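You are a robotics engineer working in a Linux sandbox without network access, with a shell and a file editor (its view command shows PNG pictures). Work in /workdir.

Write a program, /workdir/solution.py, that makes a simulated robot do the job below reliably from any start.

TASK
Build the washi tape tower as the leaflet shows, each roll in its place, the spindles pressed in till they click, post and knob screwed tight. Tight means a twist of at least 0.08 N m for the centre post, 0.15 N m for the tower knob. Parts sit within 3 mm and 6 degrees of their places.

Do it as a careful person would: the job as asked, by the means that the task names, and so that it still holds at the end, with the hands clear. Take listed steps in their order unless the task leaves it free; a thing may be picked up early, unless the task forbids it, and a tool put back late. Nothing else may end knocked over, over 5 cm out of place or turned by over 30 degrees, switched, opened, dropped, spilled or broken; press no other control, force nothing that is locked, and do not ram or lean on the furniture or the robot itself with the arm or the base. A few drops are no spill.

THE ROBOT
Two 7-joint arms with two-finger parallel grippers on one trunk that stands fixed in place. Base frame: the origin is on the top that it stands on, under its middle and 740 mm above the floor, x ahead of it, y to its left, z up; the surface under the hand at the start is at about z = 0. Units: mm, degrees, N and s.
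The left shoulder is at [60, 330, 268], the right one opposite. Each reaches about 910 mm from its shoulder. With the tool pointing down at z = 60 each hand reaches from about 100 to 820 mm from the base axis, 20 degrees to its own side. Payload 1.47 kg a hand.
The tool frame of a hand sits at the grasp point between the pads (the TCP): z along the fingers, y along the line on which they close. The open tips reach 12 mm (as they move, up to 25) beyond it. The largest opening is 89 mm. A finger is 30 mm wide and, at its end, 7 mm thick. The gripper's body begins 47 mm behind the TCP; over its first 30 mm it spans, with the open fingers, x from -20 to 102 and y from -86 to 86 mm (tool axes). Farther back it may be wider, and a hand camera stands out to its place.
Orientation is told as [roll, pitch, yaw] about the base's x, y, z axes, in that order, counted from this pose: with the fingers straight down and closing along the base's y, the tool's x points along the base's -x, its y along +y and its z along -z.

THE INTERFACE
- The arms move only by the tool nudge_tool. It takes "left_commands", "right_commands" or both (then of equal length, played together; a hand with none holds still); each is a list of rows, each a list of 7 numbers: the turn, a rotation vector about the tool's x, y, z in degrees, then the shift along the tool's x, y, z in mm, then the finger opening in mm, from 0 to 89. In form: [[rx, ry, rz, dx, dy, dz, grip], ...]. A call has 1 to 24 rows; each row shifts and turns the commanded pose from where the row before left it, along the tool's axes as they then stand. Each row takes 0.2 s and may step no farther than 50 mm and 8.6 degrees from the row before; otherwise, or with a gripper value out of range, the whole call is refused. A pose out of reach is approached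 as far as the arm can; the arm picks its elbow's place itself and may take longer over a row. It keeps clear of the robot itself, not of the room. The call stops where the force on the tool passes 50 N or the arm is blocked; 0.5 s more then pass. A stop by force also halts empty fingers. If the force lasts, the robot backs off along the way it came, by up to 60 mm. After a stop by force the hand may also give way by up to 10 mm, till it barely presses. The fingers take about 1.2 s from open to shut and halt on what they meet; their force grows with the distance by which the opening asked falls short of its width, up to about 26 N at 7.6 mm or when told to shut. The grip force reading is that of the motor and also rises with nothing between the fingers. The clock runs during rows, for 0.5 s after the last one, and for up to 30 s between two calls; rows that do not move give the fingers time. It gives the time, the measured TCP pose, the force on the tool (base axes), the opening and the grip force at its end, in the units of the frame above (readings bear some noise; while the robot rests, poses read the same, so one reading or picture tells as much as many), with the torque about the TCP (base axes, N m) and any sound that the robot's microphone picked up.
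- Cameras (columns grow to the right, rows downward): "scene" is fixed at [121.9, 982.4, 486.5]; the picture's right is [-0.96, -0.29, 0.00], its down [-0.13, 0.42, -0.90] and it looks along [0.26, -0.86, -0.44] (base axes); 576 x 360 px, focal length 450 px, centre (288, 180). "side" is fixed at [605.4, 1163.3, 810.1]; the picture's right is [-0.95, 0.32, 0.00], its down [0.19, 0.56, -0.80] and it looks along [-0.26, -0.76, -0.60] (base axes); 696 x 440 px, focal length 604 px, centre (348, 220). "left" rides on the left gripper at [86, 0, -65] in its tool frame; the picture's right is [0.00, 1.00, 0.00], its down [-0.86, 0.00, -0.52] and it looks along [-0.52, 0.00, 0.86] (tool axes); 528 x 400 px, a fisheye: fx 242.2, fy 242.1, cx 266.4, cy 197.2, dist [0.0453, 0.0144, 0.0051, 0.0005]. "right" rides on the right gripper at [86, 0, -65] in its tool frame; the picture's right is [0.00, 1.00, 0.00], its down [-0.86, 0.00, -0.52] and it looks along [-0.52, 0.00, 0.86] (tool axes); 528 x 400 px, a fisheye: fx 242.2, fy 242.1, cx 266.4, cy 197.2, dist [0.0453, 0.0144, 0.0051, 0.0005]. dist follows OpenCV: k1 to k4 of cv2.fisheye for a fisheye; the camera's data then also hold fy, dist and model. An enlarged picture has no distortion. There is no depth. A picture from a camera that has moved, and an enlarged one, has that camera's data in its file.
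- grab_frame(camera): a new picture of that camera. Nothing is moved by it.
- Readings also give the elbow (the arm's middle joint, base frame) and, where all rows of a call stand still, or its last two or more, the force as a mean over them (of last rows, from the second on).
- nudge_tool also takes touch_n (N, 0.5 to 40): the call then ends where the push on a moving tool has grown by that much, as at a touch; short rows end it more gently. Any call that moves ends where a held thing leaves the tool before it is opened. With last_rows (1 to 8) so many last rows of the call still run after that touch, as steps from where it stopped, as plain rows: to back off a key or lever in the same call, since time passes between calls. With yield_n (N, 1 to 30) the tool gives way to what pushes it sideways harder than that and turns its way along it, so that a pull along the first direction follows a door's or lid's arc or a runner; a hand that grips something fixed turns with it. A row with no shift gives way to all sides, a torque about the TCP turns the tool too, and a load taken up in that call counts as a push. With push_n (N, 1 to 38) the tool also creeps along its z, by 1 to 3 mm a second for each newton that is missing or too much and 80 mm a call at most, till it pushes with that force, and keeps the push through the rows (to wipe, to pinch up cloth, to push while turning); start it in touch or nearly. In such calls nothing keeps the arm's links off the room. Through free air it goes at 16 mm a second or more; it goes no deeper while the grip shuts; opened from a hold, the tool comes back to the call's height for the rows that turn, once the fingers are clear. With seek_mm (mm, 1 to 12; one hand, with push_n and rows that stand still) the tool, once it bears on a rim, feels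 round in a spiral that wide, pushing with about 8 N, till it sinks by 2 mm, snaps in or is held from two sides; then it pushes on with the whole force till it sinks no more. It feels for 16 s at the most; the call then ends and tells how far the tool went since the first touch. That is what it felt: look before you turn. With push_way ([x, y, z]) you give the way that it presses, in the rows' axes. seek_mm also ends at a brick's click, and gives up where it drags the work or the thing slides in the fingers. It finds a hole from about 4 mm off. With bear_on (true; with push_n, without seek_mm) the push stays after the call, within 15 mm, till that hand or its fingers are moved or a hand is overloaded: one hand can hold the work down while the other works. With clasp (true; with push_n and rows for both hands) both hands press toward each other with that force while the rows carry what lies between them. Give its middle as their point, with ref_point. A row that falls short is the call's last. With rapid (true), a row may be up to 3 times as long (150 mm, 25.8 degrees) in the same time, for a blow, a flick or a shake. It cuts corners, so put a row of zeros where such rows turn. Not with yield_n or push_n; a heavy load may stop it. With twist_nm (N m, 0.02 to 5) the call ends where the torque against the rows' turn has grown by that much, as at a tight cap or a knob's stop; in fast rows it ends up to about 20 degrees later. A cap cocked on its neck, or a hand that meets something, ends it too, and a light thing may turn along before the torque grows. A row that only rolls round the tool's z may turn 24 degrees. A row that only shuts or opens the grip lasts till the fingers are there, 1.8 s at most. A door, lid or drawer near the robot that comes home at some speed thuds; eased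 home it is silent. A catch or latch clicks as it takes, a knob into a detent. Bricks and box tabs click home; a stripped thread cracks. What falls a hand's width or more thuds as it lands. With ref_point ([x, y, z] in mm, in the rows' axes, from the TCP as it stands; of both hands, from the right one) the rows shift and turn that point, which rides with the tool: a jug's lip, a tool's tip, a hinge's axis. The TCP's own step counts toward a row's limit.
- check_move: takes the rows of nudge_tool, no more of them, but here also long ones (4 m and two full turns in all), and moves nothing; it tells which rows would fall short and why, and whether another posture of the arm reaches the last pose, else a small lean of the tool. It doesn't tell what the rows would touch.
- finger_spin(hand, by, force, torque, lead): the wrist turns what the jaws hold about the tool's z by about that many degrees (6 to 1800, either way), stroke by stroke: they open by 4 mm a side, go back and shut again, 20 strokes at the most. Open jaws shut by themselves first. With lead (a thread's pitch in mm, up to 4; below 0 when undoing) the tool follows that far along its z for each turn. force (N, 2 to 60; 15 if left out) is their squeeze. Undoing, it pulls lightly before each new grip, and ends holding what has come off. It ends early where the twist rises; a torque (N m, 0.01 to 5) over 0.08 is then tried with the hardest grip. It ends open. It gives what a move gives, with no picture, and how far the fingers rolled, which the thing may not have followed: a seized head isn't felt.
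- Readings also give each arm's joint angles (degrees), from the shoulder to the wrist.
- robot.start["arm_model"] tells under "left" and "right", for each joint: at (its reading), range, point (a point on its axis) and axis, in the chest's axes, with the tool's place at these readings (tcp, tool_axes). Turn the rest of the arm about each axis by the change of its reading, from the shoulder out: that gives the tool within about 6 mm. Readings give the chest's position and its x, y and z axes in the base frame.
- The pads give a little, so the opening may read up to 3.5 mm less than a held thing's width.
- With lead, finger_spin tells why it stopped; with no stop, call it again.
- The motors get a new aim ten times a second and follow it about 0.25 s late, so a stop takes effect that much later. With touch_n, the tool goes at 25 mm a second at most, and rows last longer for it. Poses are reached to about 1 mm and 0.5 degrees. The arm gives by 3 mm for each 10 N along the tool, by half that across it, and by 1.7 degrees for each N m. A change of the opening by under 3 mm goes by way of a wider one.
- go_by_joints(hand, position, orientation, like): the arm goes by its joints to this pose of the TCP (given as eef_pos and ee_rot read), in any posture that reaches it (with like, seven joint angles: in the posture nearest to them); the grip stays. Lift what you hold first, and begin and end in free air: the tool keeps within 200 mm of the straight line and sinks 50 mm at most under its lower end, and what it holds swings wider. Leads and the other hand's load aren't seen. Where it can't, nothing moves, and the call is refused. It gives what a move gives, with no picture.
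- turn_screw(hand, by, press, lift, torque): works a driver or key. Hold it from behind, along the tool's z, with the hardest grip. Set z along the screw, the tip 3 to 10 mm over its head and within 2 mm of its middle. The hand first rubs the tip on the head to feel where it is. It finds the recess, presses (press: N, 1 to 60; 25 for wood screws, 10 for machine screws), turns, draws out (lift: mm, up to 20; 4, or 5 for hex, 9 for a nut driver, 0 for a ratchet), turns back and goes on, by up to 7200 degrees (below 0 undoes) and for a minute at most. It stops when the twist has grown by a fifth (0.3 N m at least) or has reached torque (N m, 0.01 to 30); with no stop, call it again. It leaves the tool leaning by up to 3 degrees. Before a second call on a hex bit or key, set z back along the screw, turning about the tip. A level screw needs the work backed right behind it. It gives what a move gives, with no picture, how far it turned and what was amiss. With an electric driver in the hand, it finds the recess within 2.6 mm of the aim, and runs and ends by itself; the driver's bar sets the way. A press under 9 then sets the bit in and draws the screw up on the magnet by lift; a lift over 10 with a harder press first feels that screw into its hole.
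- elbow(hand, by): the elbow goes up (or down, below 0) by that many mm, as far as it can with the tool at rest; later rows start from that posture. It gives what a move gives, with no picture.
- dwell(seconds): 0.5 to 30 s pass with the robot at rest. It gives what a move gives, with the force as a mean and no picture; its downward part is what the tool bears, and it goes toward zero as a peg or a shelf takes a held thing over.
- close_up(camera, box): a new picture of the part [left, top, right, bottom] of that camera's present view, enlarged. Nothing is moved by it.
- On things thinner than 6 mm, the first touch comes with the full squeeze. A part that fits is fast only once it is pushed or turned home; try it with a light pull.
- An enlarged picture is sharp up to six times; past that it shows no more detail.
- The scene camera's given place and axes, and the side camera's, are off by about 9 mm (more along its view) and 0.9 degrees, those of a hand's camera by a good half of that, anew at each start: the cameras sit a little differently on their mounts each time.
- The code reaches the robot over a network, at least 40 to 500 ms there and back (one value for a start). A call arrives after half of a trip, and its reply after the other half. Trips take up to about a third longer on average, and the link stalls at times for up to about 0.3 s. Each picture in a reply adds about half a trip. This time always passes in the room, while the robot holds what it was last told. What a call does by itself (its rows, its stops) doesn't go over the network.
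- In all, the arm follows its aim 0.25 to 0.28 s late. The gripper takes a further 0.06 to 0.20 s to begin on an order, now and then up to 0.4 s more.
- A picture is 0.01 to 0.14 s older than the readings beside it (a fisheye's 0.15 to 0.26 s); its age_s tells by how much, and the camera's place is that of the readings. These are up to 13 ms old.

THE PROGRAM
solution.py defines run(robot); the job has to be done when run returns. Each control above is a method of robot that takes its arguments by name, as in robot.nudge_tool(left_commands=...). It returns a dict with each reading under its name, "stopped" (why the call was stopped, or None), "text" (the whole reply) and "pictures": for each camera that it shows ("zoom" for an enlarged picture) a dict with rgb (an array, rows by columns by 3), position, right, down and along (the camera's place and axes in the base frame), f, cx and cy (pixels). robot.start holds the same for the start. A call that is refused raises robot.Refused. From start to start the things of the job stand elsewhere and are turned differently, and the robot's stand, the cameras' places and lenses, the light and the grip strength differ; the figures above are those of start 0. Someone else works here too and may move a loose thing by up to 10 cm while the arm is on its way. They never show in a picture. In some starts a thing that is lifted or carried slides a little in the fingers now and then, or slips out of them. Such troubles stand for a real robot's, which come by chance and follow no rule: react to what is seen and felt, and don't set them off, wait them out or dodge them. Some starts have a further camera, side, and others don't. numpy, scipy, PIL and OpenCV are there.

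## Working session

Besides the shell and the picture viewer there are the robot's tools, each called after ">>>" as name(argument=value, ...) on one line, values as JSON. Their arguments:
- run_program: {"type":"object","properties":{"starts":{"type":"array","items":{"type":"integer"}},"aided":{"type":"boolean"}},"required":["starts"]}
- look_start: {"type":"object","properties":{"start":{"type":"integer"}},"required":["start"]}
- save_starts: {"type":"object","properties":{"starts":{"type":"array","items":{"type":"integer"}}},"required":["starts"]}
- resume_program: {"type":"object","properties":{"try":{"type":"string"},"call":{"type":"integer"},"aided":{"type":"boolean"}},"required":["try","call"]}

Start 0 reads:
time: 0.0
left_eef_pos: [349.7, 365.4, 347.2]
left_ee_rot: [0.0, 0.0, 0.1]
left_force: [0.2, 0.2, -0.6]
left_moment: [-0.03, -0.03, 0.04]
left_finger_gap: 88.8
left_grasp_force: 0.1
left_joint angles: [72.4, -62.8, -40.6, 125.5, -37.1, 106.5, -141.2]
left_elbow: [18.7, 569.9, 435.5]
right_eef_pos: [389.1, 44.4, 297.6]
right_ee_rot: [0.0, 0.0, 0.0]
right_force: [-0.2, -0.6, 0.9]
right_moment: [0.0, -0.04, -0.03]
right_finger_gap: 88.8
right_grasp_force: 0.1
right_joint angles: [45.1, 3.7, 3.7, 101.1, -0.2, 75.2, -131.2]
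right_elbow: [110.7, -277.1, 558.0]
chest position: [0.2, -0.0, 268.0]
chest axes: [[1.0, 0.0004, 0.0], [-0.0004, 1.0, 0.0], [0.0, 0.0, 1.0]]
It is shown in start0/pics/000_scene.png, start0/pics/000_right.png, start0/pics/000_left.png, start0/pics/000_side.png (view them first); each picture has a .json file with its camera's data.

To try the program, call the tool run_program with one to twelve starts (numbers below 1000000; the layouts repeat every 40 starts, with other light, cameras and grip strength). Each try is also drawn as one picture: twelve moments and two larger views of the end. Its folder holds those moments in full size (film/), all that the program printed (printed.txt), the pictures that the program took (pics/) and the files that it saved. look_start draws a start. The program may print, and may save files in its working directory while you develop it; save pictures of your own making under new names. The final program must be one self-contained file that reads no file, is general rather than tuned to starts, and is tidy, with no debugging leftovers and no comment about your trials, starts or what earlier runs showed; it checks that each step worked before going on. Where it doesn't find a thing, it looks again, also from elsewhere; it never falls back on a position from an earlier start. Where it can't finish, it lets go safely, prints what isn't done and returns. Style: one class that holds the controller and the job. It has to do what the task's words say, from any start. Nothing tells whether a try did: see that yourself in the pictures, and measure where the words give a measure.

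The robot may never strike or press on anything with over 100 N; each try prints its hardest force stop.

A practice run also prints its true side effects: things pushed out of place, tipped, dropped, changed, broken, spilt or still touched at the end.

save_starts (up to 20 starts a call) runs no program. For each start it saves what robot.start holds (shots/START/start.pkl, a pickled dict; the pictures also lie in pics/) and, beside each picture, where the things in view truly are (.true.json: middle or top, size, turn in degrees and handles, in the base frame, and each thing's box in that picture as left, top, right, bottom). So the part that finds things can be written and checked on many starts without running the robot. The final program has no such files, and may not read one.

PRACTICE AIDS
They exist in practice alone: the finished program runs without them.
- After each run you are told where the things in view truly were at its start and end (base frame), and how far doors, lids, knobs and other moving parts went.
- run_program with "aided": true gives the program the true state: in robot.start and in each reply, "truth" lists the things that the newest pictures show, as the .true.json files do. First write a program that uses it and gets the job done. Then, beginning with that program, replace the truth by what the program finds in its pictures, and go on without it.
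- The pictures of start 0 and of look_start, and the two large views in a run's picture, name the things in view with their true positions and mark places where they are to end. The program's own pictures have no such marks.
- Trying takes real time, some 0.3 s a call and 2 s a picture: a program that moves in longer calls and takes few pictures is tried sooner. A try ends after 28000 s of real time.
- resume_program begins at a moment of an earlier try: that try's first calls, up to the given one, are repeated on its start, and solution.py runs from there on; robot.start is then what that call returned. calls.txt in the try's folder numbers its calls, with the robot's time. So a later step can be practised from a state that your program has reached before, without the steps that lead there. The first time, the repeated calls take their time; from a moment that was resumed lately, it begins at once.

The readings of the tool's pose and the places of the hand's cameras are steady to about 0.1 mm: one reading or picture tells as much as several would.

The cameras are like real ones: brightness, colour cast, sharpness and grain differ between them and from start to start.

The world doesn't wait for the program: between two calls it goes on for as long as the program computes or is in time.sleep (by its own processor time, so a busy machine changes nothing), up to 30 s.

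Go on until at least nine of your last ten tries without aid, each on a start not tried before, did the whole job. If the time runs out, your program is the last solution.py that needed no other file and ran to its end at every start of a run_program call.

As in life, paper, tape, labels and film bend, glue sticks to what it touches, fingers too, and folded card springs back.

```bash
cd /workdir; ls -laR . | head -50; cat start0/pics/*.json; nproc; free -g; python3 -c "import cv2, scipy, numpy; print(cv2.__version__, scipy.__version__, numpy.__version__)"; pip list 2>/dev/null
```

```text
.:
total 16
drwxr-xr-x  4 agent agent 4096 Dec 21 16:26 .
drwxr-xr-x 22 root  root  4096 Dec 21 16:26 ..
drwxr-xr-x  2 agent agent 4096 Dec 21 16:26 pics
drwxr-xr-x  3 agent agent 4096 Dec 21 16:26 start0

./pics:
total 8
drwxr-xr-x 2 agent agent 4096 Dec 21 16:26 .
drwxr-xr-x 4 agent agent 4096 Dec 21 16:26 ..

./start0:
total 12
drwxr-xr-x 3 agent agent 4096 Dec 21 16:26 .
drwxr-xr-x 4 agent agent 4096 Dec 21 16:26 ..
drwxr-xr-x 2 agent agent 4096 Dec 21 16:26 pics

./start0/pics:
total 1368
drwxr-xr-x 2 agent agent   4096 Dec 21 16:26 .
drwxr-xr-x 3 agent agent   4096 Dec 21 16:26 ..
-rw-r--r-- 1 agent agent    268 Jan  1  1970 000_left.json
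-rw-r--r-- 1 agent agent 299383 Jan  1  1970 000_left.png
-rw-r--r-- 1 agent agent    268 Jan  1  1970 000_right.json
-rw-r--r-- 1 agent agent 300829 Jan  1  1970 000_right.png
-rw-r--r-- 1 agent agent    196 Jan  1  1970 000_scene.json
-rw-r--r-- 1 agent agent 303426 Jan  1  1970 000_scene.png
-rw-r--r-- 1 agent agent    195 Jan  1  1970 000_side.json
-rw-r--r-- 1 agent agent 462576 Jan  1  1970 000_side.png
{"position": [262.9, 365.6, 412.3], "right": [-0.0016, 1.0, -0.0006], "down": [0.8561, 0.0017, 0.5166], "along": [0.5166, 0.0003, -0.8561], "f": 242.2, "cx": 266.4, "cy": 197.2, "fy": 242.1, "dist": [0.0453, 0.0144, 0.0051, 0.0005], "model": "fisheye", "age_s": 0.186}{"position": [303.2, 44.6, 362.6], "right": [-0.0013, 1.0, -0.0009], "down": [0.8561, 0.0016, 0.5169], "along": [0.5169, -0.0001, -0.8561], "f": 242.2, "cx": 266.4, "cy": 197.2, "fy": 242.1, "dist": [0.0453, 0.0144, 0.0051, 0.0005], "model": "fisheye", "age_s": 0.227}{"position": [121.9, 982.4, 486.5], "right": [-0.9568, -0.2907, 0.0], "down": [-0.1279, 0.4208, -0.8981], "along": [0.2611, -0.8593, -0.4398], "f": 450.4, "cx": 288.0, "cy": 180.0, "age_s": 0.081}{"position": [605.4, 1163.3, 810.1], "right": [-0.9477, 0.3193, 0.0], "down": [0.1904, 0.565, -0.8028], "along": [-0.2563, -0.7608, -0.5962], "f": 604.4, "cx": 348.0, "cy": 220.0, "age_s": 0.083}2
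               total        used        free      shared  buff/cache   available
Mem:               3           0           3           0           0           3
Swap:              0           0           0
4.12.0 1.16.1 2.3.5
```

View /workdir/start0/pics/000_scene.png

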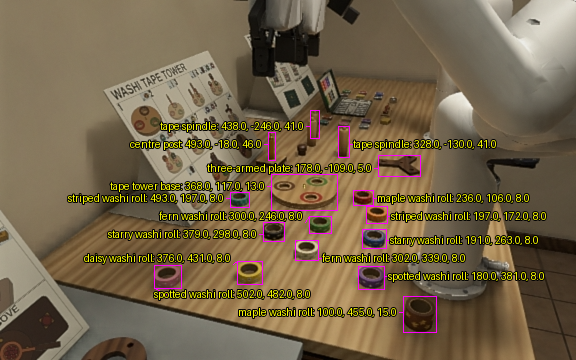

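View /workdir/start0/pics/000_right.png

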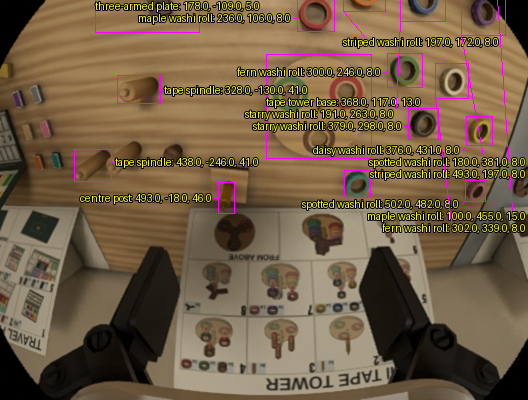

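View /workdir/start0/pics/000_left.png

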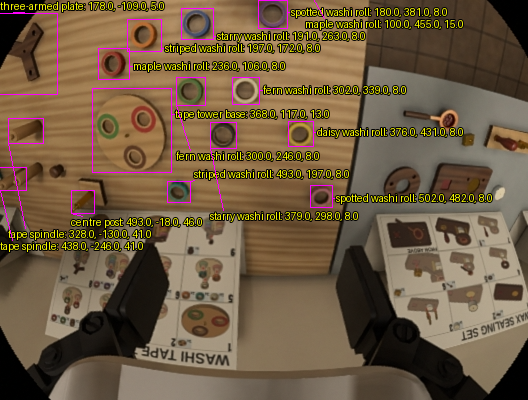

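View /workdir/start0/pics/000_side.png

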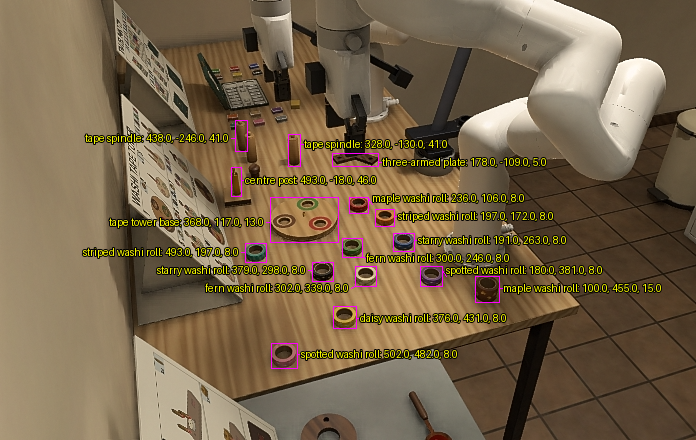

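>>> save_starts(starts=[0,1,2,3,4,5,6,7,8,9,10,11,12,13,14,15,16,17,18,19])

```text
shots/0: start.pkl, pics/000_scene.true.json, pics/000_right.true.json, pics/000_left.true.json, pics/000_side.true.json
shots/1: start.pkl, pics/000_scene.true.json, pics/000_right.true.json, pics/000_left.true.json, pics/000_side.true.json
shots/2: start.pkl, pics/000_scene.true.json, pics/000_right.true.json, pics/000_left.true.json, pics/000_side.true.json
shots/3: start.pkl, pics/000_scene.true.json, pics/000_right.true.json, pics/000_left.true.json, pics/000_side.true.json
shots/4: start.pkl, pics/000_scene.true.json, pics/000_right.true.json, pics/000_left.true.json, pics/000_side.true.json
shots/5: start.pkl, pics/000_scene.true.json, pics/000_right.true.json, pics/000_left.true.json, pics/000_side.true.json
shots/6: start.pkl, pics/000_scene.true.json, pics/000_right.true.json, pics/000_left.true.json, pics/000_side.true.json
shots/7: start.pkl, pics/000_scene.true.json, pics/000_right.true.json, pics/000_left.true.json, pics/000_side.true.json
shots/8: start.pkl, pics/000_scene.true.json, pics/000_right.true.json, pics/000_left.true.json, pics/000_side.true.json
shots/9: start.pkl, pics/000_scene.true.json, pics/000_right.true.json, pics/000_left.true.json, pics/000_side.true.json
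shots/10: start.pkl, pics/000_scene.true.json, pics/000_right.true.json, pics/000_left.true.json, pics/000_side.true.json
shots/11: start.pkl, pics/000_scene.true.json, pics/000_right.true.json, pics/000_left.true.json, pics/000_side.true.json
shots/12: start.pkl, pics/000_scene.true.json, pics/000_right.true.json, pics/000_left.true.json, pics/000_side.true.json
shots/13: start.pkl, pics/000_scene.true.json, pics/000_right.true.json, pics/000_left.true.json, pics/000_side.true.json
shots/14: start.pkl, pics/000_scene.true.json, pics/000_right.true.json, pics/000_left.true.json, pics/000_side.true.json
shots/15: start.pkl, pics/000_scene.true.json, pics/000_right.true.json, pics/000_left.true.json, pics/000_side.true.json
shots/16: start.pkl, pics/000_scene.true.json, pics/000_right.true.json, pics/000_left.true.json, pics/000_side.true.json
shots/17: start.pkl, pics/000_scene.true.json, pics/000_right.true.json, pics/000_left.true.json, pics/000_side.true.json
shots/18: start.pkl, pics/000_scene.true.json, pics/000_right.true.json, pics/000_left.true.json, pics/000_side.true.json
shots/19: start.pkl, pics/000_scene.true.json, pics/000_right.true.json, pics/000_left.true.json, pics/000_side.true.json
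```

```bash
cd /workdir; ls shots/0 shots/0/pics; cat shots/0/pics/000_side.true.json; python3 -c "
import pickle
d=pickle.load(open('shots/0/start.pkl','rb'))
for k,v in d.items():
    if k!='pictures': print(k,':',v)
print({k:list(v.keys()) for k,v in d['pictures'].items()})
"
```

```text
shots/0:
pics
start.pkl

shots/0/pics:
000_left.json
000_left.png
000_left.true.json
000_right.json
000_right.png
000_right.true.json
000_scene.json
000_scene.png
000_scene.true.json
000_side.json
000_side.png
000_side.true.json
{"time_s": 0.0, "things": [{"name": "tape tower base", "centre": [368.0, 117.0, 13.0], "size": [148.0, 148.0, 25.0], "yaw": -85.0, "tilt": 0, "foot_top_z": [0.0, 25.0], "box": [270, 197, 338, 242]}, {"name": "three-armed plate", "centre": [178.0, -109.0, 5.0], "size": [119.0, 103.0, 9.0], "yaw": -83.0, "tilt": 0, "foot_top_z": [0.0, 9.0], "box": [332, 153, 378, 166]}, {"name": "maple washi roll", "centre": [236.0, 106.0, 8.0], "size": [42.0, 42.0, 15.0], "yaw": -20.0, "tilt": 0, "foot_top_z": [0.0, 15.0], "box": [349, 197, 368, 213]}, {"name": "striped washi roll", "centre": [197.0, 172.0, 8.0], "size": [42.0, 42.0, 15.0], "yaw": -91.0, "tilt": 0, "foot_top_z": [0.0, 15.0], "box": [375, 209, 394, 226]}, {"name": "daisy washi roll", "centre": [376.0, 431.0, 8.0], "size": [42.0, 42.0, 15.0], "yaw": 7.0, "tilt": 0, "foot_top_z": [0.0, 15.0], "box": [333, 306, 356, 328]}, {"name": "spotted washi roll", "centre": [502.0, 482.0, 8.0], "size": [42.0, 42.0, 15.0], "yaw": -114.0, "tilt": 0, "foot_top_z": [0.0, 15.0], "box": [271, 343, 297, 368]}, {"name": "fern washi roll", "centre": [300.0, 246.0, 8.0], "size": [42.0, 42.0, 15.0], "yaw": 179.0, "tilt": 0, "foot_top_z": [0.0, 15.0], "box": [342, 238, 362, 257]}, {"name": "striped washi roll", "centre": [493.0, 197.0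, 8.0], "size": [42.0, 42.0, 15.0], "yaw": 85.0, "tilt": 0, "foot_top_z": [0.0, 15.0], "box": [245, 243, 266, 262]}, {"name": "starry washi roll", "centre": [191.0, 263.0, 8.0], "size": [42.0, 42.0, 15.0], "yaw": -119.0, "tilt": 0, "foot_top_z": [0.0, 15.0], "box": [393, 233, 414, 251]}, {"name": "spotted washi roll", "centre": [180.0, 381.0, 8.0], "size": [42.0, 42.0, 15.0], "yaw": 82.0, "tilt": 0, "foot_top_z": [0.0, 15.0], "box": [420, 266, 442, 286]}, {"name": "maple washi roll", "centre": [100.0, 455.0, 15.0], "size": [42.0, 42.0, 30.0], "yaw": -4.0, "tilt": 0, "foot_top_z": [0.0, 30.0], "box": [475, 276, 499, 302]}, {"name": "fern washi roll", "centre": [302.0, 339.0, 8.0], "size": [42.0, 42.0, 15.0], "yaw": 175.0, "tilt": 0, "foot_top_z": [0.0, 15.0], "box": [355, 266, 376, 286]}, {"name": "starry washi roll", "centre": [379.0, 298.0, 8.0], "size": [42.0, 42.0, 15.0], "yaw": -84.0, "tilt": 0, "foot_top_z": [0.0, 15.0], "box": [312, 262, 333, 281]}, {"name": "centre post", "centre": [493.0, -18.0, 46.0], "size": [16.0, 16.0, 84.0], "yaw": -97.0, "tilt": 0, "foot_top_z": [4.0, 88.0], "box": [231, 167, 241, 196]}, {"name": "tape spindle", "centre": [328.0, -130.0, 41.0], "size": [26.0, 26.0, 83.0], "yaw": 93.0, "tilt": 0, "foot_top_z": [0.0, 83.0], "box": [288, 134, 300, 166]}, {"name": "tape spindle", "centre": [438.0, -246.0, 41.0], "size": [26.0, 26.0, 83.0], "yaw": -15.0, "tilt": 0, "foot_top_z": [0.0, 83.0], "box": [235, 120, 247, 151]}]}stopped : None
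text : time: 0.0
left_eef_pos: [349.7, 365.4, 347.2]
left_ee_rot: [0.0, 0.0, 0.1]
left_force: [0.2, 0.2, -0.6]
left_moment: [-0.03, -0.03, 0.04]
left_finger_gap: 88.8
left_grasp_force: 0.1
left_joint angles: [72.4, -62.8, -40.6, 125.5, -37.1, 106.5, -141.2]
left_elbow: [18.7, 569.9, 435.5]
right_eef_pos: [389.1, 44.4, 297.6]
right_ee_rot: [0.0, 0.0, 0.0]
right_force: [-0.2, -0.6, 0.9]
right_moment: [0.0, -0.04, -0.03]
right_finger_gap: 88.8
right_grasp_force: 0.1
right_joint angles: [45.1, 3.7, 3.7, 101.1, -0.2, 75.2, -131.2]
right_elbow: [110.7, -277.1, 558.0]
chest position: [0.2, -0.0, 268.0]
chest axes: [[1.0, 0.0004, 0.0], [-0.0004, 1.0, 0.0], [0.0, 0.0, 1.0]]
time : 0.0
left_eef_pos : [349.7, 365.4, 347.2]
left_ee_rot : [0.0, 0.0, 0.1]
left_force : [0.2, 0.2, -0.6]
left_moment : [-0.03, -0.03, 0.04]
left_finger_gap : 88.8
left_grasp_force : 0.1
left_joint angles : [72.4, -62.8, -40.6, 125.5, -37.1, 106.5, -141.2]
left_elbow : [18.7, 569.9, 435.5]
right_eef_pos : [389.1, 44.4, 297.6]
right_ee_rot : [0.0, 0.0, 0.0]
right_force : [-0.2, -0.6, 0.9]
right_moment : [0.0, -0.04, -0.03]
right_finger_gap : 88.8
right_grasp_force : 0.1
right_joint angles : [45.1, 3.7, 3.7, 101.1, -0.2, 75.2, -131.2]
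right_elbow : [110.7, -277.1, 558.0]
chest position : [0.2, -0.0, 268.0]
chest axes : [[1.0, 0.0004, 0.0], [-0.0004, 1.0, 0.0], [0.0, 0.0, 1.0]]
arm_model : {'left': {'at': [72.38, -62.77, -40.63, 125.48, -37.12, 106.51, -141.15], 'range': [[-175.0, 175.0], [-116.0, 118.0], [-175.0, 175.0], [-3.0, 181.0], [-175.0, 175.0], [-95.0, 178.0], [-175.0, 175.0]], 'point': [[60.0, 330.0, 0.0], [60.0, 330.0, 0.0], [-18.9, 578.3, 134.1], [19.2, 571.3, 169.5], [290.8, 413.0, 326.0], [290.8, 413.0, 326.0], [350.0, 365.3, 229.0]], 'axis': [[0.0, 0.0, -1.0], [0.9531, 0.3027, 0.0], [0.2692, -0.8475, -0.4575], [0.6331, 0.5137, -0.579], [-0.7472, 0.6009, -0.284], [0.6268, 0.7792, -0.0004], [0.0004, 0.0001, 1.0]], 'slides': [False, False, False, False, False, False, False], 'tcp': [349.9, 365.3, 79.2], 'tool_axes': [[-1.0, -0.0007, 0.0004], [-0.0007, 1.0, -0.0001], [-0.0004, -0.0001, -1.0]]}, 'right': {'at': [45.1, 3.72, 3.69, 101.13, -0.25, 75.15, -131.17], 'range': [[-175.0, 175.0], [-116.0, 118.0], [-175.0, 175.0], [-3.0, 181.0], [-175.0, 175.0], [-95.0, 178.0], [-175.0, 175.0]], 'point': [[60.0, -330.0, 0.0], [60.0, -330.0, 0.0], [73.4, -316.5, 292.4], [107.9, -277.1, 289.0], [339.1, -13.1, 276.2], [339.1, -13.1, 276.2], [389.1, 44.1, 179.2]], 'axis': [[0.0, 0.0, 1.0], [-0.7084, 0.7058, 0.0], [0.0458, 0.0459, 0.9979], [-0.7522, 0.6589, 0.0042], [0.6361, 0.7279, -0.2562], [-0.753, 0.658, 0.0], [0.0001, 0.0, -1.0]], 'slides': [False, False, False, False, False, False, False], 'tcp': [389.1, 44.1, 29.4], 'tool_axes': [[-1.0, -0.0004, -0.0001], [-0.0004, 1.0, 0.0], [0.0001, 0.0, -1.0]]}}
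{'scene': ['position', 'right', 'down', 'along', 'f', 'cx', 'cy', 'age_s', 'rgb'], 'right': ['position', 'right', 'down', 'along', 'f', 'cx', 'cy', 'fy', 'dist', 'model', 'age_s', 'rgb'], 'left': ['position', 'right', 'down', 'along', 'f', 'cx', 'cy', 'fy', 'dist', 'model', 'age_s', 'rgb'], 'side': ['position', 'right', 'down', 'along', 'f', 'cx', 'cy', 'age_s', 'rgb']}
```

>>> save_starts(starts=[20,21,22,23,24,25,26,27])

```text
shots/20: start.pkl, pics/000_scene.true.json, pics/000_right.true.json, pics/000_left.true.json, pics/000_side.true.json
shots/21: start.pkl, pics/000_scene.true.json, pics/000_right.true.json, pics/000_left.true.json, pics/000_side.true.json
shots/22: start.pkl, pics/000_scene.true.json, pics/000_right.true.json, pics/000_left.true.json, pics/000_side.true.json
shots/23: start.pkl, pics/000_scene.true.json, pics/000_right.true.json, pics/000_left.true.json, pics/000_side.true.json
shots/24: start.pkl, pics/000_scene.true.json, pics/000_right.true.json, pics/000_left.true.json, pics/000_side.true.json
shots/25: start.pkl, pics/000_scene.true.json, pics/000_right.true.json, pics/000_left.true.json, pics/000_side.true.json
shots/26: start.pkl, pics/000_scene.true.json, pics/000_right.true.json, pics/000_left.true.json, pics/000_side.true.json
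shots/27: start.pkl, pics/000_scene.true.json, pics/000_right.true.json, pics/000_left.true.json, pics/000_side.true.json
```

```bash
cd /workdir; cat > /workdir/show.py <<'E'
import sys, cv2, numpy as np
def montage(files, out, cols=2, scale=1.0):
    ims=[cv2.imread(f) if isinstance(f,str) else f for f in files]
    ims=[cv2.resize(i,None,fx=scale,fy=scale,interpolation=cv2.INTER_CUBIC if scale>1 else cv2.INTER_AREA) for i in ims]
    h=max(i.shape[0] for i in ims); w=max(i.shape[1] for i in ims)
    rows=(len(ims)+cols-1)//cols
    M=np.zeros((rows*h,cols*w,3),np.uint8)
    for k,i in enumerate(ims):
        M[k//cols*h:k//cols*h+i.shape[0],k%cols*w:k%cols*w+i.shape[1]]=i
    cv2.imwrite(out,M)
if __name__=='__main__':
    montage(sys.argv[4:],sys.argv[1],int(sys.argv[2]),float(sys.argv[3]))
E
mkdir -p v; python3 show.py v/a.png 3 1 shots/{0,1,2,3,4,5,6,7,8}/pics/000_scene.png;  python3 show.py v/b.png 3 1 shots/{0,1,2,3,4,5,6,7,8}/pics/000_right.png
```

```text
(no output)
```

View /workdir/v/a.png

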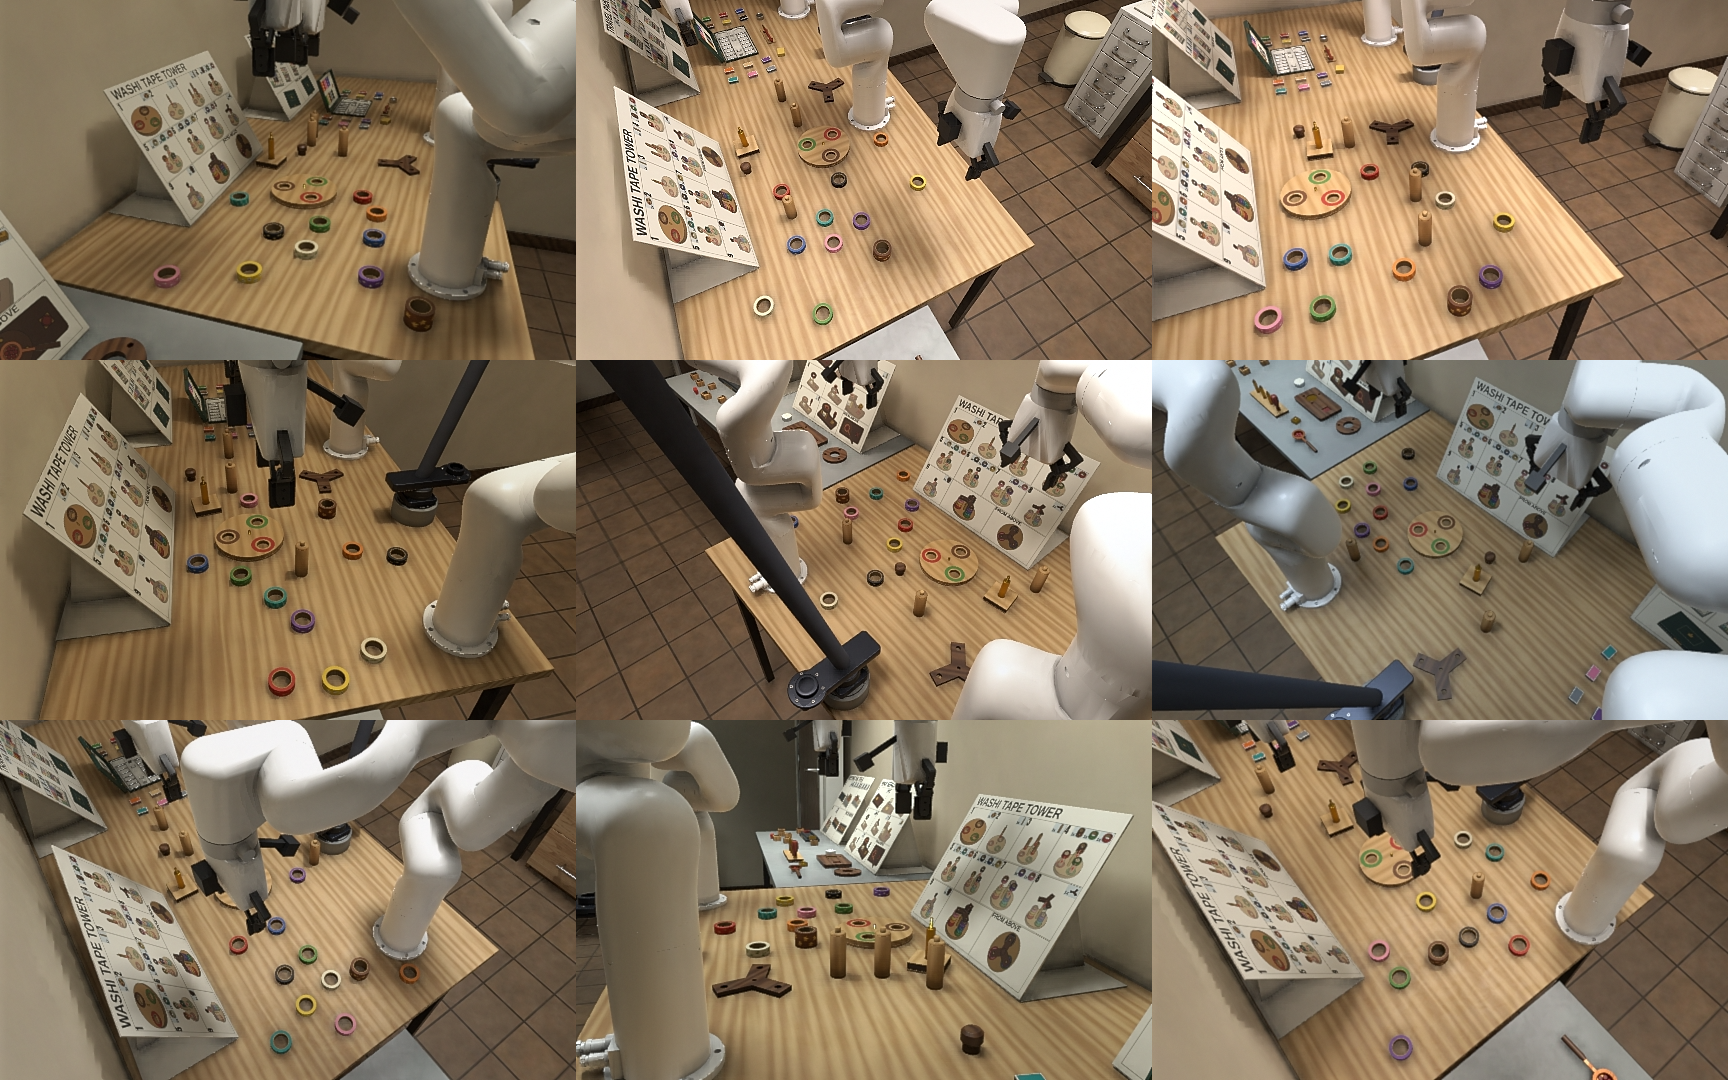

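View /workdir/v/b.png

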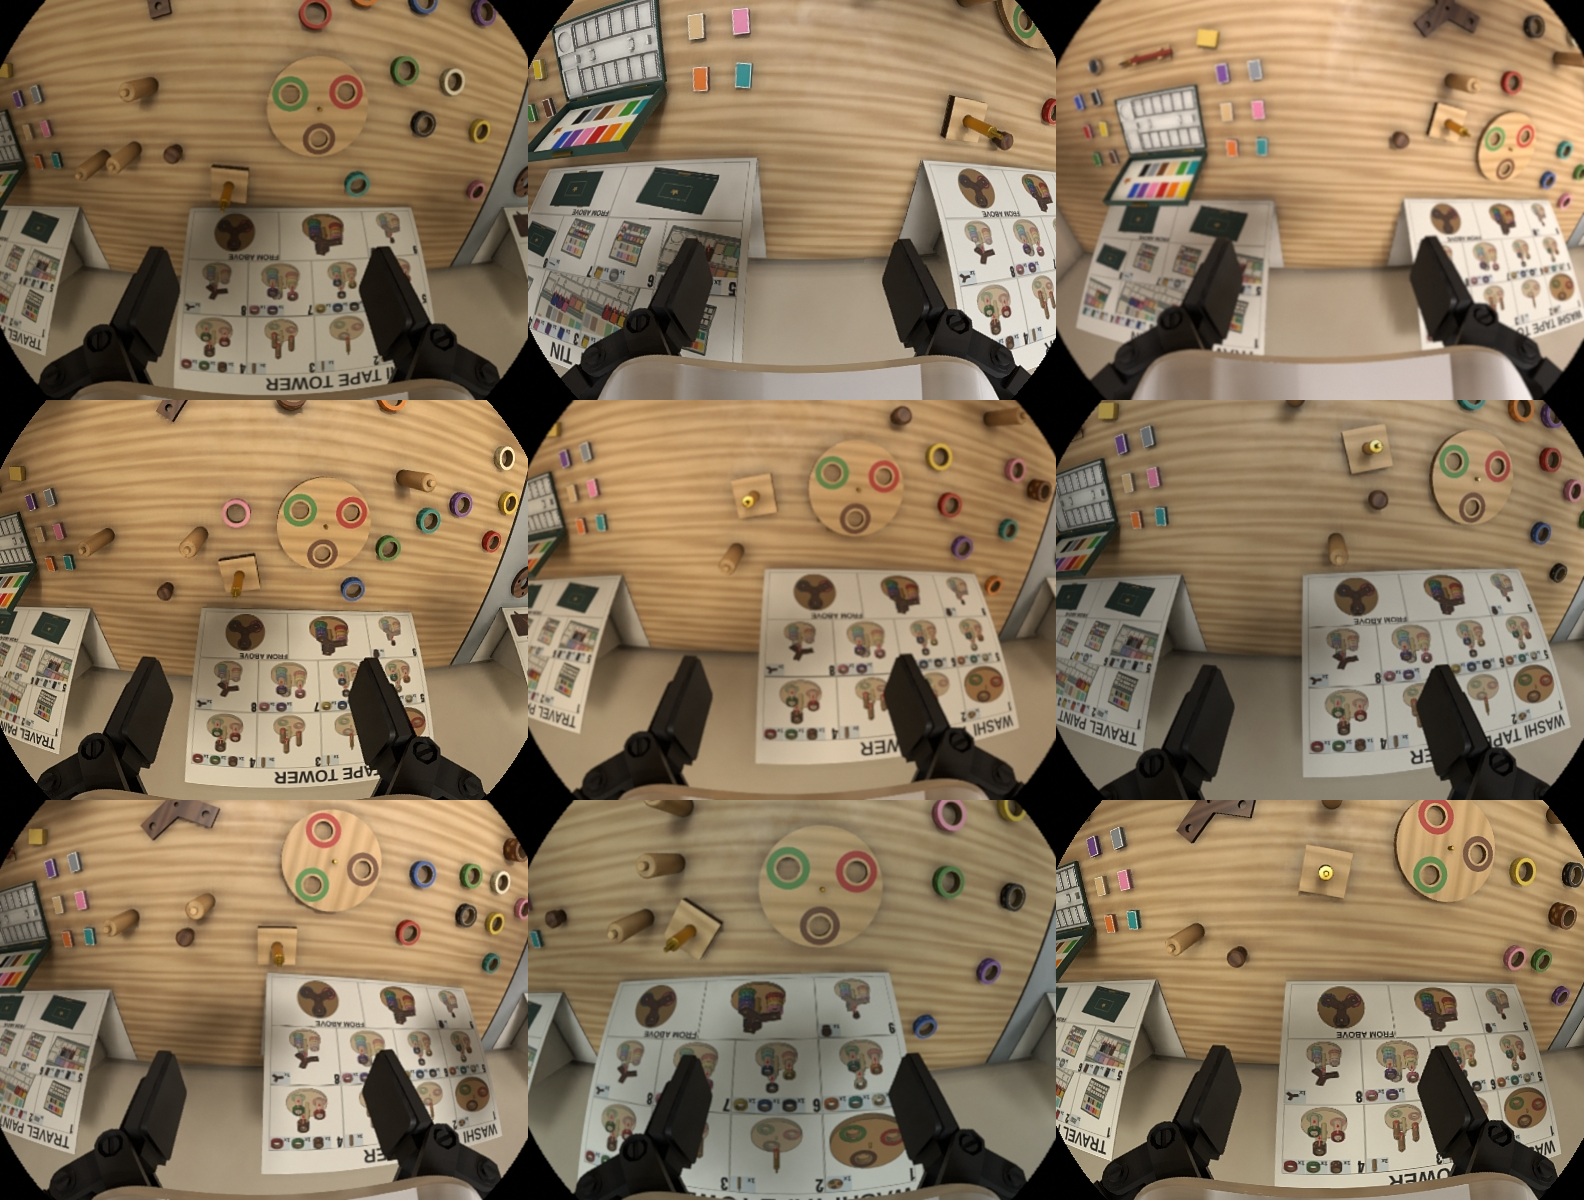

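```bash
cd /workdir; cat > solution.py <<'E'
import numpy as np
def run(robot):
    for t in robot.start.get('truth',[]): print(t)
    for box in ([170,200,440,400],[175,300,310,400],[290,300,425,400],[175,235,310,335],[290,235,425,335],[185,190,320,290],[290,190,425,290]):
        r=robot.close_up(camera='right',box=box)
        print(r['text']); print({k:v for k,v in r['pictures']['zoom'].items() if k!='rgb'}, r['pictures']['zoom']['rgb'].shape)
E
python3 - <<'E'
import json,glob,pickle,numpy as np
for s in range(28):
    T={}
    for f in glob.glob(f'/workdir/shots/{s}/pics/*.true.json'):
        for t in json.load(open(f))['things']:
            T[(t['name'],tuple(t['centre']))]=t
    d=pickle.load(open(f'/workdir/shots/{s}/start.pkl','rb'))
    print(s,d['left_eef_pos'],d['right_eef_pos'],d['left_ee_rot'],d['right_ee_rot'],list(d['pictures']),d['chest position'])
    print('   ',' '.join(f"{k[0].split()[0][:4]+k[0].split()[-1][:2]}({k[1][0]:.0f},{k[1][1]:.0f}{','+str(int(t['yaw'])) if 'washi' not in k[0] and 'spindle' not in k[0] else ''})" for k,t in sorted(T.items())))
E
```

```text
0 [349.7, 365.4, 347.2] [389.1, 44.4, 297.6] [0.0, 0.0, 0.1] [0.0, 0.0, 0.0] ['scene', 'right', 'left', 'side'] [0.2, -0.0, 268.0]
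    centpo(493,-18,-97) daisro(376,431) fernro(300,246) fernro(302,339) maplro(100,455) maplro(236,106) spotro(180,381) spotro(502,482) starro(191,263) starro(379,298) striro(197,172) striro(493,197) tapesp(328,-130) tapesp(438,-246) tapeba(368,117,-85) threpl(178,-109,-83)
1 [68.0, 730.5, 254.0] [460.0, 49.6, 243.6] [0.0, 0.0, 0.0] [0.0, 0.0, 0.0] ['scene', 'right', 'left', 'side'] [-0.1, -0.2, 268.3]
    centpo(428,288,-92) daisro(57,611) fernro(412,816) fernro(519,746) maplro(234,745) maplro(389,480) spotro(241,649) spotro(326,675) starro(240,511) starro(406,640) striro(73,433) striro(318,601) tapesp(264,263) tapesp(388,554) tapeba(230,383,4) threpl(127,165,-16)
2 [68.1, 730.6, 309.8] [389.6, 40.7, 331.4] [0.0, 0.0, 0.0] [0.0, 0.0, 0.0] ['scene', 'right', 'left', 'side'] [0.0, -0.0, 267.9]
    centpo(387,258,-98) daisro(90,640) fernro(175,536) fernro(470,702) maplro(253,780) maplro(298,385) spotro(178,750) spotro(555,690) starro(188,419) starro(495,579) striro(317,677) striro(416,599) tapesp(229,499) tapesp(255,623) tapeba(425,412,-81) threpl(199,244,-16)
3 [374.9, 271.4, 313.0] [383.4, -78.4, 314.0] [0.0, 0.0, 0.0] [0.0, 0.0, 0.0] ['scene', 'right', 'left', 'side'] [-0.1, -0.1, 267.9]
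    centpo(470,-119,-81) daisro(304,391) fernro(226,350) fernro(420,132) maplro(196,-41) maplro(387,376) spotro(327,266) spotro(368,-120) starro(97,138) starro(500,80) striro(182,104) striro(364,201) tapesp(300,140) tapesp(402,-181) tapeba(386,15,-90) threpl(170,-176,-7)
4 [432.0, 473.3, 302.4] [462.7, -8.9, 321.6] [0.0, 0.0, 0.0] [0.0, 0.0, 0.0] ['scene', 'right', 'left', 'side'] [0.0, 0.1, 267.8]
    centpo(419,-69,-82) daisro(342,220) fernro(96,414) fernro(99,186) maplro(358,465) maplro(418,256) spotro(333,393) spotro(494,305) starro(178,473) starro(228,167) striro(448,413) striro(573,425) tapesp(241,29) tapesp(259,317) tapeba(408,86,-90) threpl(209,-119,-48)
5 [437.5, 468.3, 266.8] [462.8, 4.0, 312.8] [0.0, 0.0, 0.0] [0.0, 0.0, 0.0] ['scene', 'right', 'left', 'side'] [-0.1, -0.0, 267.9]
    centpo(353,64,-76) daisro(255,484) fernro(316,552) fernro(404,552) maplro(135,474) maplro(316,394) spotro(242,380) spotro(357,476) starro(450,417) starro(530,519) striro(251,310) striro(254,215) tapesp(179,327) tapesp(493,24) tapeba(377,236,-86) threpl(136,-23,23)
6 [400.3, 232.5, 290.7] [378.5, -100.1, 310.5] [0.0, 0.0, 0.0] [0.0, 0.0, 0.0] ['scene', 'right', 'left', 'side'] [-0.1, -0.1, 267.9]
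    centpo(416,-85,-90) daisro(341,344) fernro(263,328) fernro(267,250) maplro(198,345) maplro(383,138) spotro(152,48) spotro(299,421) starro(283,146) starro(338,260) striro(113,414) striro(426,376) tapesp(86,31) tapesp(346,-192) tapeba(284,-8,-9) threpl(203,-221,-24)
7 [382.7, 372.4, 306.1] [462.6, -8.6, 247.6] [0.0, 0.0, 0.0] [0.0, 0.0, 0.0] ['scene', 'right', 'left', 'side'] [0.1, -0.1, 268.0]
    centpo(452,-144,-127) daisro(257,281) fernro(178,-17) fernro(381,192) maplro(120,116) maplro(267,6) spotro(294,180) spotro(507,312) starro(382,317) starro(617,217) striro(210,192) striro(263,97) tapesp(365,-158) tapesp(432,-215) tapeba(405,22,-91) threpl(171,-151,-134)
8 [368.7, 131.6, 303.9] [415.2, -204.5, 276.3] [0.0, 0.0, 0.0] [0.0, 0.0, 0.1] ['scene', 'right', 'left', 'side'] [0.0, -0.1, 268.0]
    centpo(340,-206,-100) daisro(304,96) fernro(137,18) fernro(447,199) maplro(216,293) maplro(358,207) spotro(447,128) spotro(523,308) starro(203,210) starro(284,215) striro(73,208) striro(102,90) tapesp(204,144) tapesp(245,-198) tapeba(295,-43,0) threpl(227,-358,105)
9 [68.5, 730.3, 348.0] [460.8, 43.1, 252.9] [0.0, 0.0, 0.0] [0.0, 0.0, 0.0] ['scene', 'right', 'left', 'side'] [0.0, -0.2, 267.9]
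    centpo(453,151,-124) daisro(251,600) fernro(342,679) fernro(415,621) maplro(153,381) maplro(162,621) spotro(345,511) spotro(518,562) starro(215,513) starro(331,587) striro(276,438) striro(331,148) tapesp(209,195) tapesp(263,316) tapeba(408,333,-97) threpl(104,183,-14)
10 [385.0, 495.6, 319.9] [383.6, 77.9, 317.7] [0.0, 0.0, 0.0] [0.0, 0.0, 0.0] ['scene', 'right', 'left', 'side'] [-0.1, -0.0, 268.1]
    centpo(351,112,-123) daisro(224,625) fernro(395,451) fernro(465,451) maplro(83,614) maplro(314,448) spotro(166,515) spotro(333,548) starro(233,280) starro(576,630) striro(377,625) striro(445,630) tapesp(167,429) tapesp(283,369) tapeba(408,294,-88) threpl(193,153,121)
11 [454.9, 485.3, 264.9] [462.3, 19.2, 339.0] [0.0, 0.0, 0.0] [0.0, 0.0, 0.0] ['scene', 'right', 'left', 'side'] [0.2, 0.1, 268.0]
    centpo(406,-88,-93) daisro(452,417) fernro(149,8) fernro(230,374) maplro(333,383) maplro(379,318) spotro(268,104) spotro(476,222) starro(174,274) starro(447,319) striro(288,191) striro(376,224) tapesp(259,-71) tapesp(477,-232) tapeba(429,50,-78) threpl(310,-273,174)
12 [438.3, 467.3, 274.9] [385.4, 69.5, 312.9] [0.0, 0.0, 0.0] [0.0, 0.0, 0.0] ['scene', 'right', 'left', 'side'] [-0.1, -0.0, 268.0]
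    centpo(460,144,-73) daisro(235,581) fernro(260,395) fernro(452,460) maplro(144,450) maplro(357,444) spotro(152,262) spotro(159,335) starro(350,570) starro(595,492) striro(251,304) striro(356,39) tapesp(248,215) tapesp(422,12) tapeba(403,285,-176) threpl(108,130,100)
13 [391.6, 246.3, 307.7] [381.4, -89.0, 337.7] [0.0, -0.1, 0.1] [0.0, 0.0, 0.0] ['scene', 'right', 'left', 'side'] [-0.0, 0.2, 268.0]
    centpo(413,-211,-82) daisro(143,99) fernro(305,324) fernro(484,250) maplro(69,202) maplro(268,243) spotro(119,-5) spotro(217,109) starro(351,235) starro(405,150) striro(203,337) striro(303,69) tapesp(193,-55) tapesp(237,20) tapeba(366,-54,-88) threpl(243,-324,-126)
14 [386.8, 309.6, 294.2] [549.3, -330.0, 216.1] [0.0, 0.0, 0.0] [0.0, 0.0, 0.0] ['scene', 'right', 'left', 'side'] [0.0, 0.1, 268.1]
    centpo(424,-205,-67) daisro(266,304) fernro(104,105) fernro(162,-81) maplro(200,84) maplro(323,95) spotro(159,214) spotro(386,175) starro(373,303) starro(458,309) striro(152,-213) striro(245,190) tapesp(159,-332) tapesp(219,-280) tapeba(315,-52,78) threpl(305,-228,-91)
15 [376.8, 268.9, 336.9] [461.6, -35.2, 252.9] [0.0, 0.0, 0.0] [0.0, 0.0, 0.0] ['scene', 'right', 'left', 'side'] [0.0, -0.0, 267.9]
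    centpo(408,-160,-84) daisro(327,297) fernro(471,361) fernro(548,316) maplro(240,-31) maplro(308,372) spotro(209,326) spotro(455,145) starro(319,209) starro(433,287) striro(300,138) striro(322,-113) tapesp(306,-299) tapesp(490,-221) tapeba(386,15,-90) threpl(199,-272,115)
16 [439.6, 478.5, 279.4] [461.6, 33.0, 259.2] [0.0, 0.0, 0.0] [0.0, 0.0, 0.0] ['scene', 'right', 'left', 'side'] [0.0, -0.1, 267.8]
    centpo(487,-172,-75) daisro(372,336) fernro(177,205) fernro(490,183) maplro(294,96) maplro(294,276) spotro(333,-114) spotro(394,207) starro(167,358) starro(449,304) striro(173,-5) striro(285,350) tapesp(325,34) tapesp(385,-331) tapeba(456,41,0) threpl(172,-171,-34)
17 [405.7, 222.7, 296.0] [378.6, -100.3, 344.7] [0.0, 0.0, 0.0] [0.0, 0.0, 0.0] ['scene', 'right', 'left', 'side'] [-0.1, -0.2, 267.9]
    centpo(473,-150,-86) daisro(439,233) fernro(352,189) fernro(360,287) maplro(263,353) maplro(539,300) spotro(116,225) spotro(420,147) starro(267,105) starro(393,357) striro(142,91) striro(229,207) tapesp(282,-49) tapesp(511,10) tapeba(401,1,-86) threpl(143,-102,-23)
18 [386.3, 511.4, 343.5] [521.5, 19.7, 261.2] [0.0, 0.0, 0.0] [0.0, 0.0, -0.1] ['scene', 'right', 'left', 'side'] [-0.1, -0.0, 268.0]
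    centpo(418,15,-66) daisro(212,323) fernro(116,415) fernro(305,389) maplro(204,203) maplro(221,456) spotro(24,447) spotro(140,131) starro(345,486) starro(456,502) striro(72,143) striro(362,286) tapesp(211,260) tapesp(315,-204) tapeba(336,165,-90) threpl(252,-44,-36)
19 [439.0, 466.5, 278.9] [462.7, 14.3, 251.8] [0.0, 0.0, 0.0] [0.0, 0.0, 0.0] ['scene', 'right', 'left', 'side'] [-0.3, 0.1, 267.8]
    centpo(395,-203,-79) daisro(85,195) fernro(99,6) fernro(273,132) maplro(365,138) maplro(394,278) spotro(111,99) spotro(256,206) starro(179,260) starro(280,312) striro(70,-97) striro(204,-35) tapesp(230,-126) tapesp(410,-417) tapeba(388,-42,-86) threpl(247,-273,-104)
20 [384.5, 319.0, 303.6] [462.1, -23.8, 245.6] [0.0, 0.0, 0.0] [0.0, 0.0, 0.0] ['scene', 'right', 'left', 'side'] [-0.0, -0.1, 268.0]
    centpo(464,-53,-107) daisro(251,146) fernro(138,238) fernro(362,226) maplro(310,343) maplro(382,343) spotro(164,69) spotro(333,446) starro(472,322) starro(543,369) striro(244,74) striro(252,262) tapesp(486,45) tapesp(547,-219) tapeba(374,104,-90) threpl(191,-174,42)
21 [419.8, 323.5, 282.8] [458.2, -65.5, 257.9] [0.0, -0.1, 0.1] [0.0, 0.0, 0.0] ['scene', 'right', 'left', 'side'] [-0.1, -0.2, 268.1]
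    centpo(408,-150,-81) daisro(194,341) fernro(192,256) fernro(460,231) maplro(46,179) maplro(255,261) spotro(474,157) spotro(476,398) starro(357,295) starro(566,278) striro(165,113) striro(248,175) tapesp(195,-60) tapesp(487,-104) tapeba(335,22,21) threpl(280,-170,-90)
22 [462.1, 421.5, 333.2] [462.4, -17.8, 268.0] [0.0, 0.0, 0.0] [0.0, 0.0, 0.0] ['scene', 'right', 'left', 'side'] [0.1, 0.0, 267.9]
    centpo(456,-156,-84) daisro(560,276) fernro(206,262) fernro(421,251) maplro(275,295) maplro(321,172) spotro(167,94) spotro(435,171) starro(280,380) starro(447,341) striro(195,-10) striro(290,105) tapesp(275,-121) tapesp(377,-104) tapeba(409,13,-85) threpl(346,-302,55)
23 [441.3, 305.8, 241.3] [386.9, -59.6, 297.2] [0.0, 0.0, 0.0] [0.0, 0.0, 0.0] ['scene', 'right', 'left', 'side'] [0.2, -0.0, 268.0]
    centpo(452,-235,-98) daisro(311,302) fernro(77,135) fernro(254,107) maplro(218,28) maplro(475,207) spotro(461,328) spotro(488,119) starro(170,167) starro(378,115) striro(191,-179) striro(361,211) tapesp(285,-195) tapesp(550,-314) tapeba(390,-39,-93) threpl(273,-327,-155)
24 [391.7, 246.2, 281.8] [373.7, -117.2, 323.0] [0.0, 0.0, 0.0] [0.0, 0.0, 0.0] ['scene', 'right', 'left', 'side'] [0.1, 0.2, 268.0]
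    centpo(471,-158,-85) daisro(418,163) fernro(303,-120) fernro(320,143) maplro(183,311) maplro(349,268) spotro(223,103) spotro(585,247) starro(199,23) starro(359,386) striro(250,218) striro(301,77) tapesp(320,-205) tapesp(540,-338) tapeba(423,1,-98) threpl(172,-197,-5)
25 [392.9, 373.2, 277.1] [390.5, -30.6, 314.2] [0.0, 0.0, 0.0] [0.0, 0.0, 0.0] ['scene', 'right', 'left', 'side'] [-0.2, -0.0, 268.1]
    centpo(403,-129,-107) daisro(315,296) fernro(254,104) fernro(309,223) maplro(220,362) maplro(451,273) spotro(127,58) spotro(466,206) starro(100,155) starro(462,360) striro(210,-12) striro(210,176) tapesp(325,-250) tapesp(459,-287) tapeba(387,82,-87) threpl(193,-176,90)
26 [424.4, 345.2, 252.4] [460.0, -51.4, 270.4] [0.0, 0.0, 0.1] [0.0, 0.0, 0.0] ['scene', 'right', 'left', 'side'] [0.1, 0.0, 268.0]
    centpo(463,-136,-100) daisro(249,377) fernro(328,206) fernro(542,250) maplro(430,243) maplro(440,135) spotro(125,248) spotro(458,-25) starro(208,189) starro(450,364) striro(109,123) striro(321,285) tapesp(286,-117) tapesp(432,64) tapeba(291,35,41) threpl(250,-237,148)
27 [406.9, 496.4, 265.2] [389.8, -39.1, 338.6] [0.0, 0.0, 0.0] [0.0, -0.1, 0.0] ['scene', 'right', 'left', 'side'] [-0.1, -0.1, 268.0]
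    centpo(404,-117,-90) daisro(210,327) fernro(156,-54) fernro(491,329) maplro(267,-104) maplro(273,244) spotro(130,164) spotro(408,145) starro(300,147) starro(344,320) striro(118,91) striro(374,224) tapesp(337,-86) tapesp(437,-208) tapeba(333,21,-86) threpl(245,-252,-53)
```

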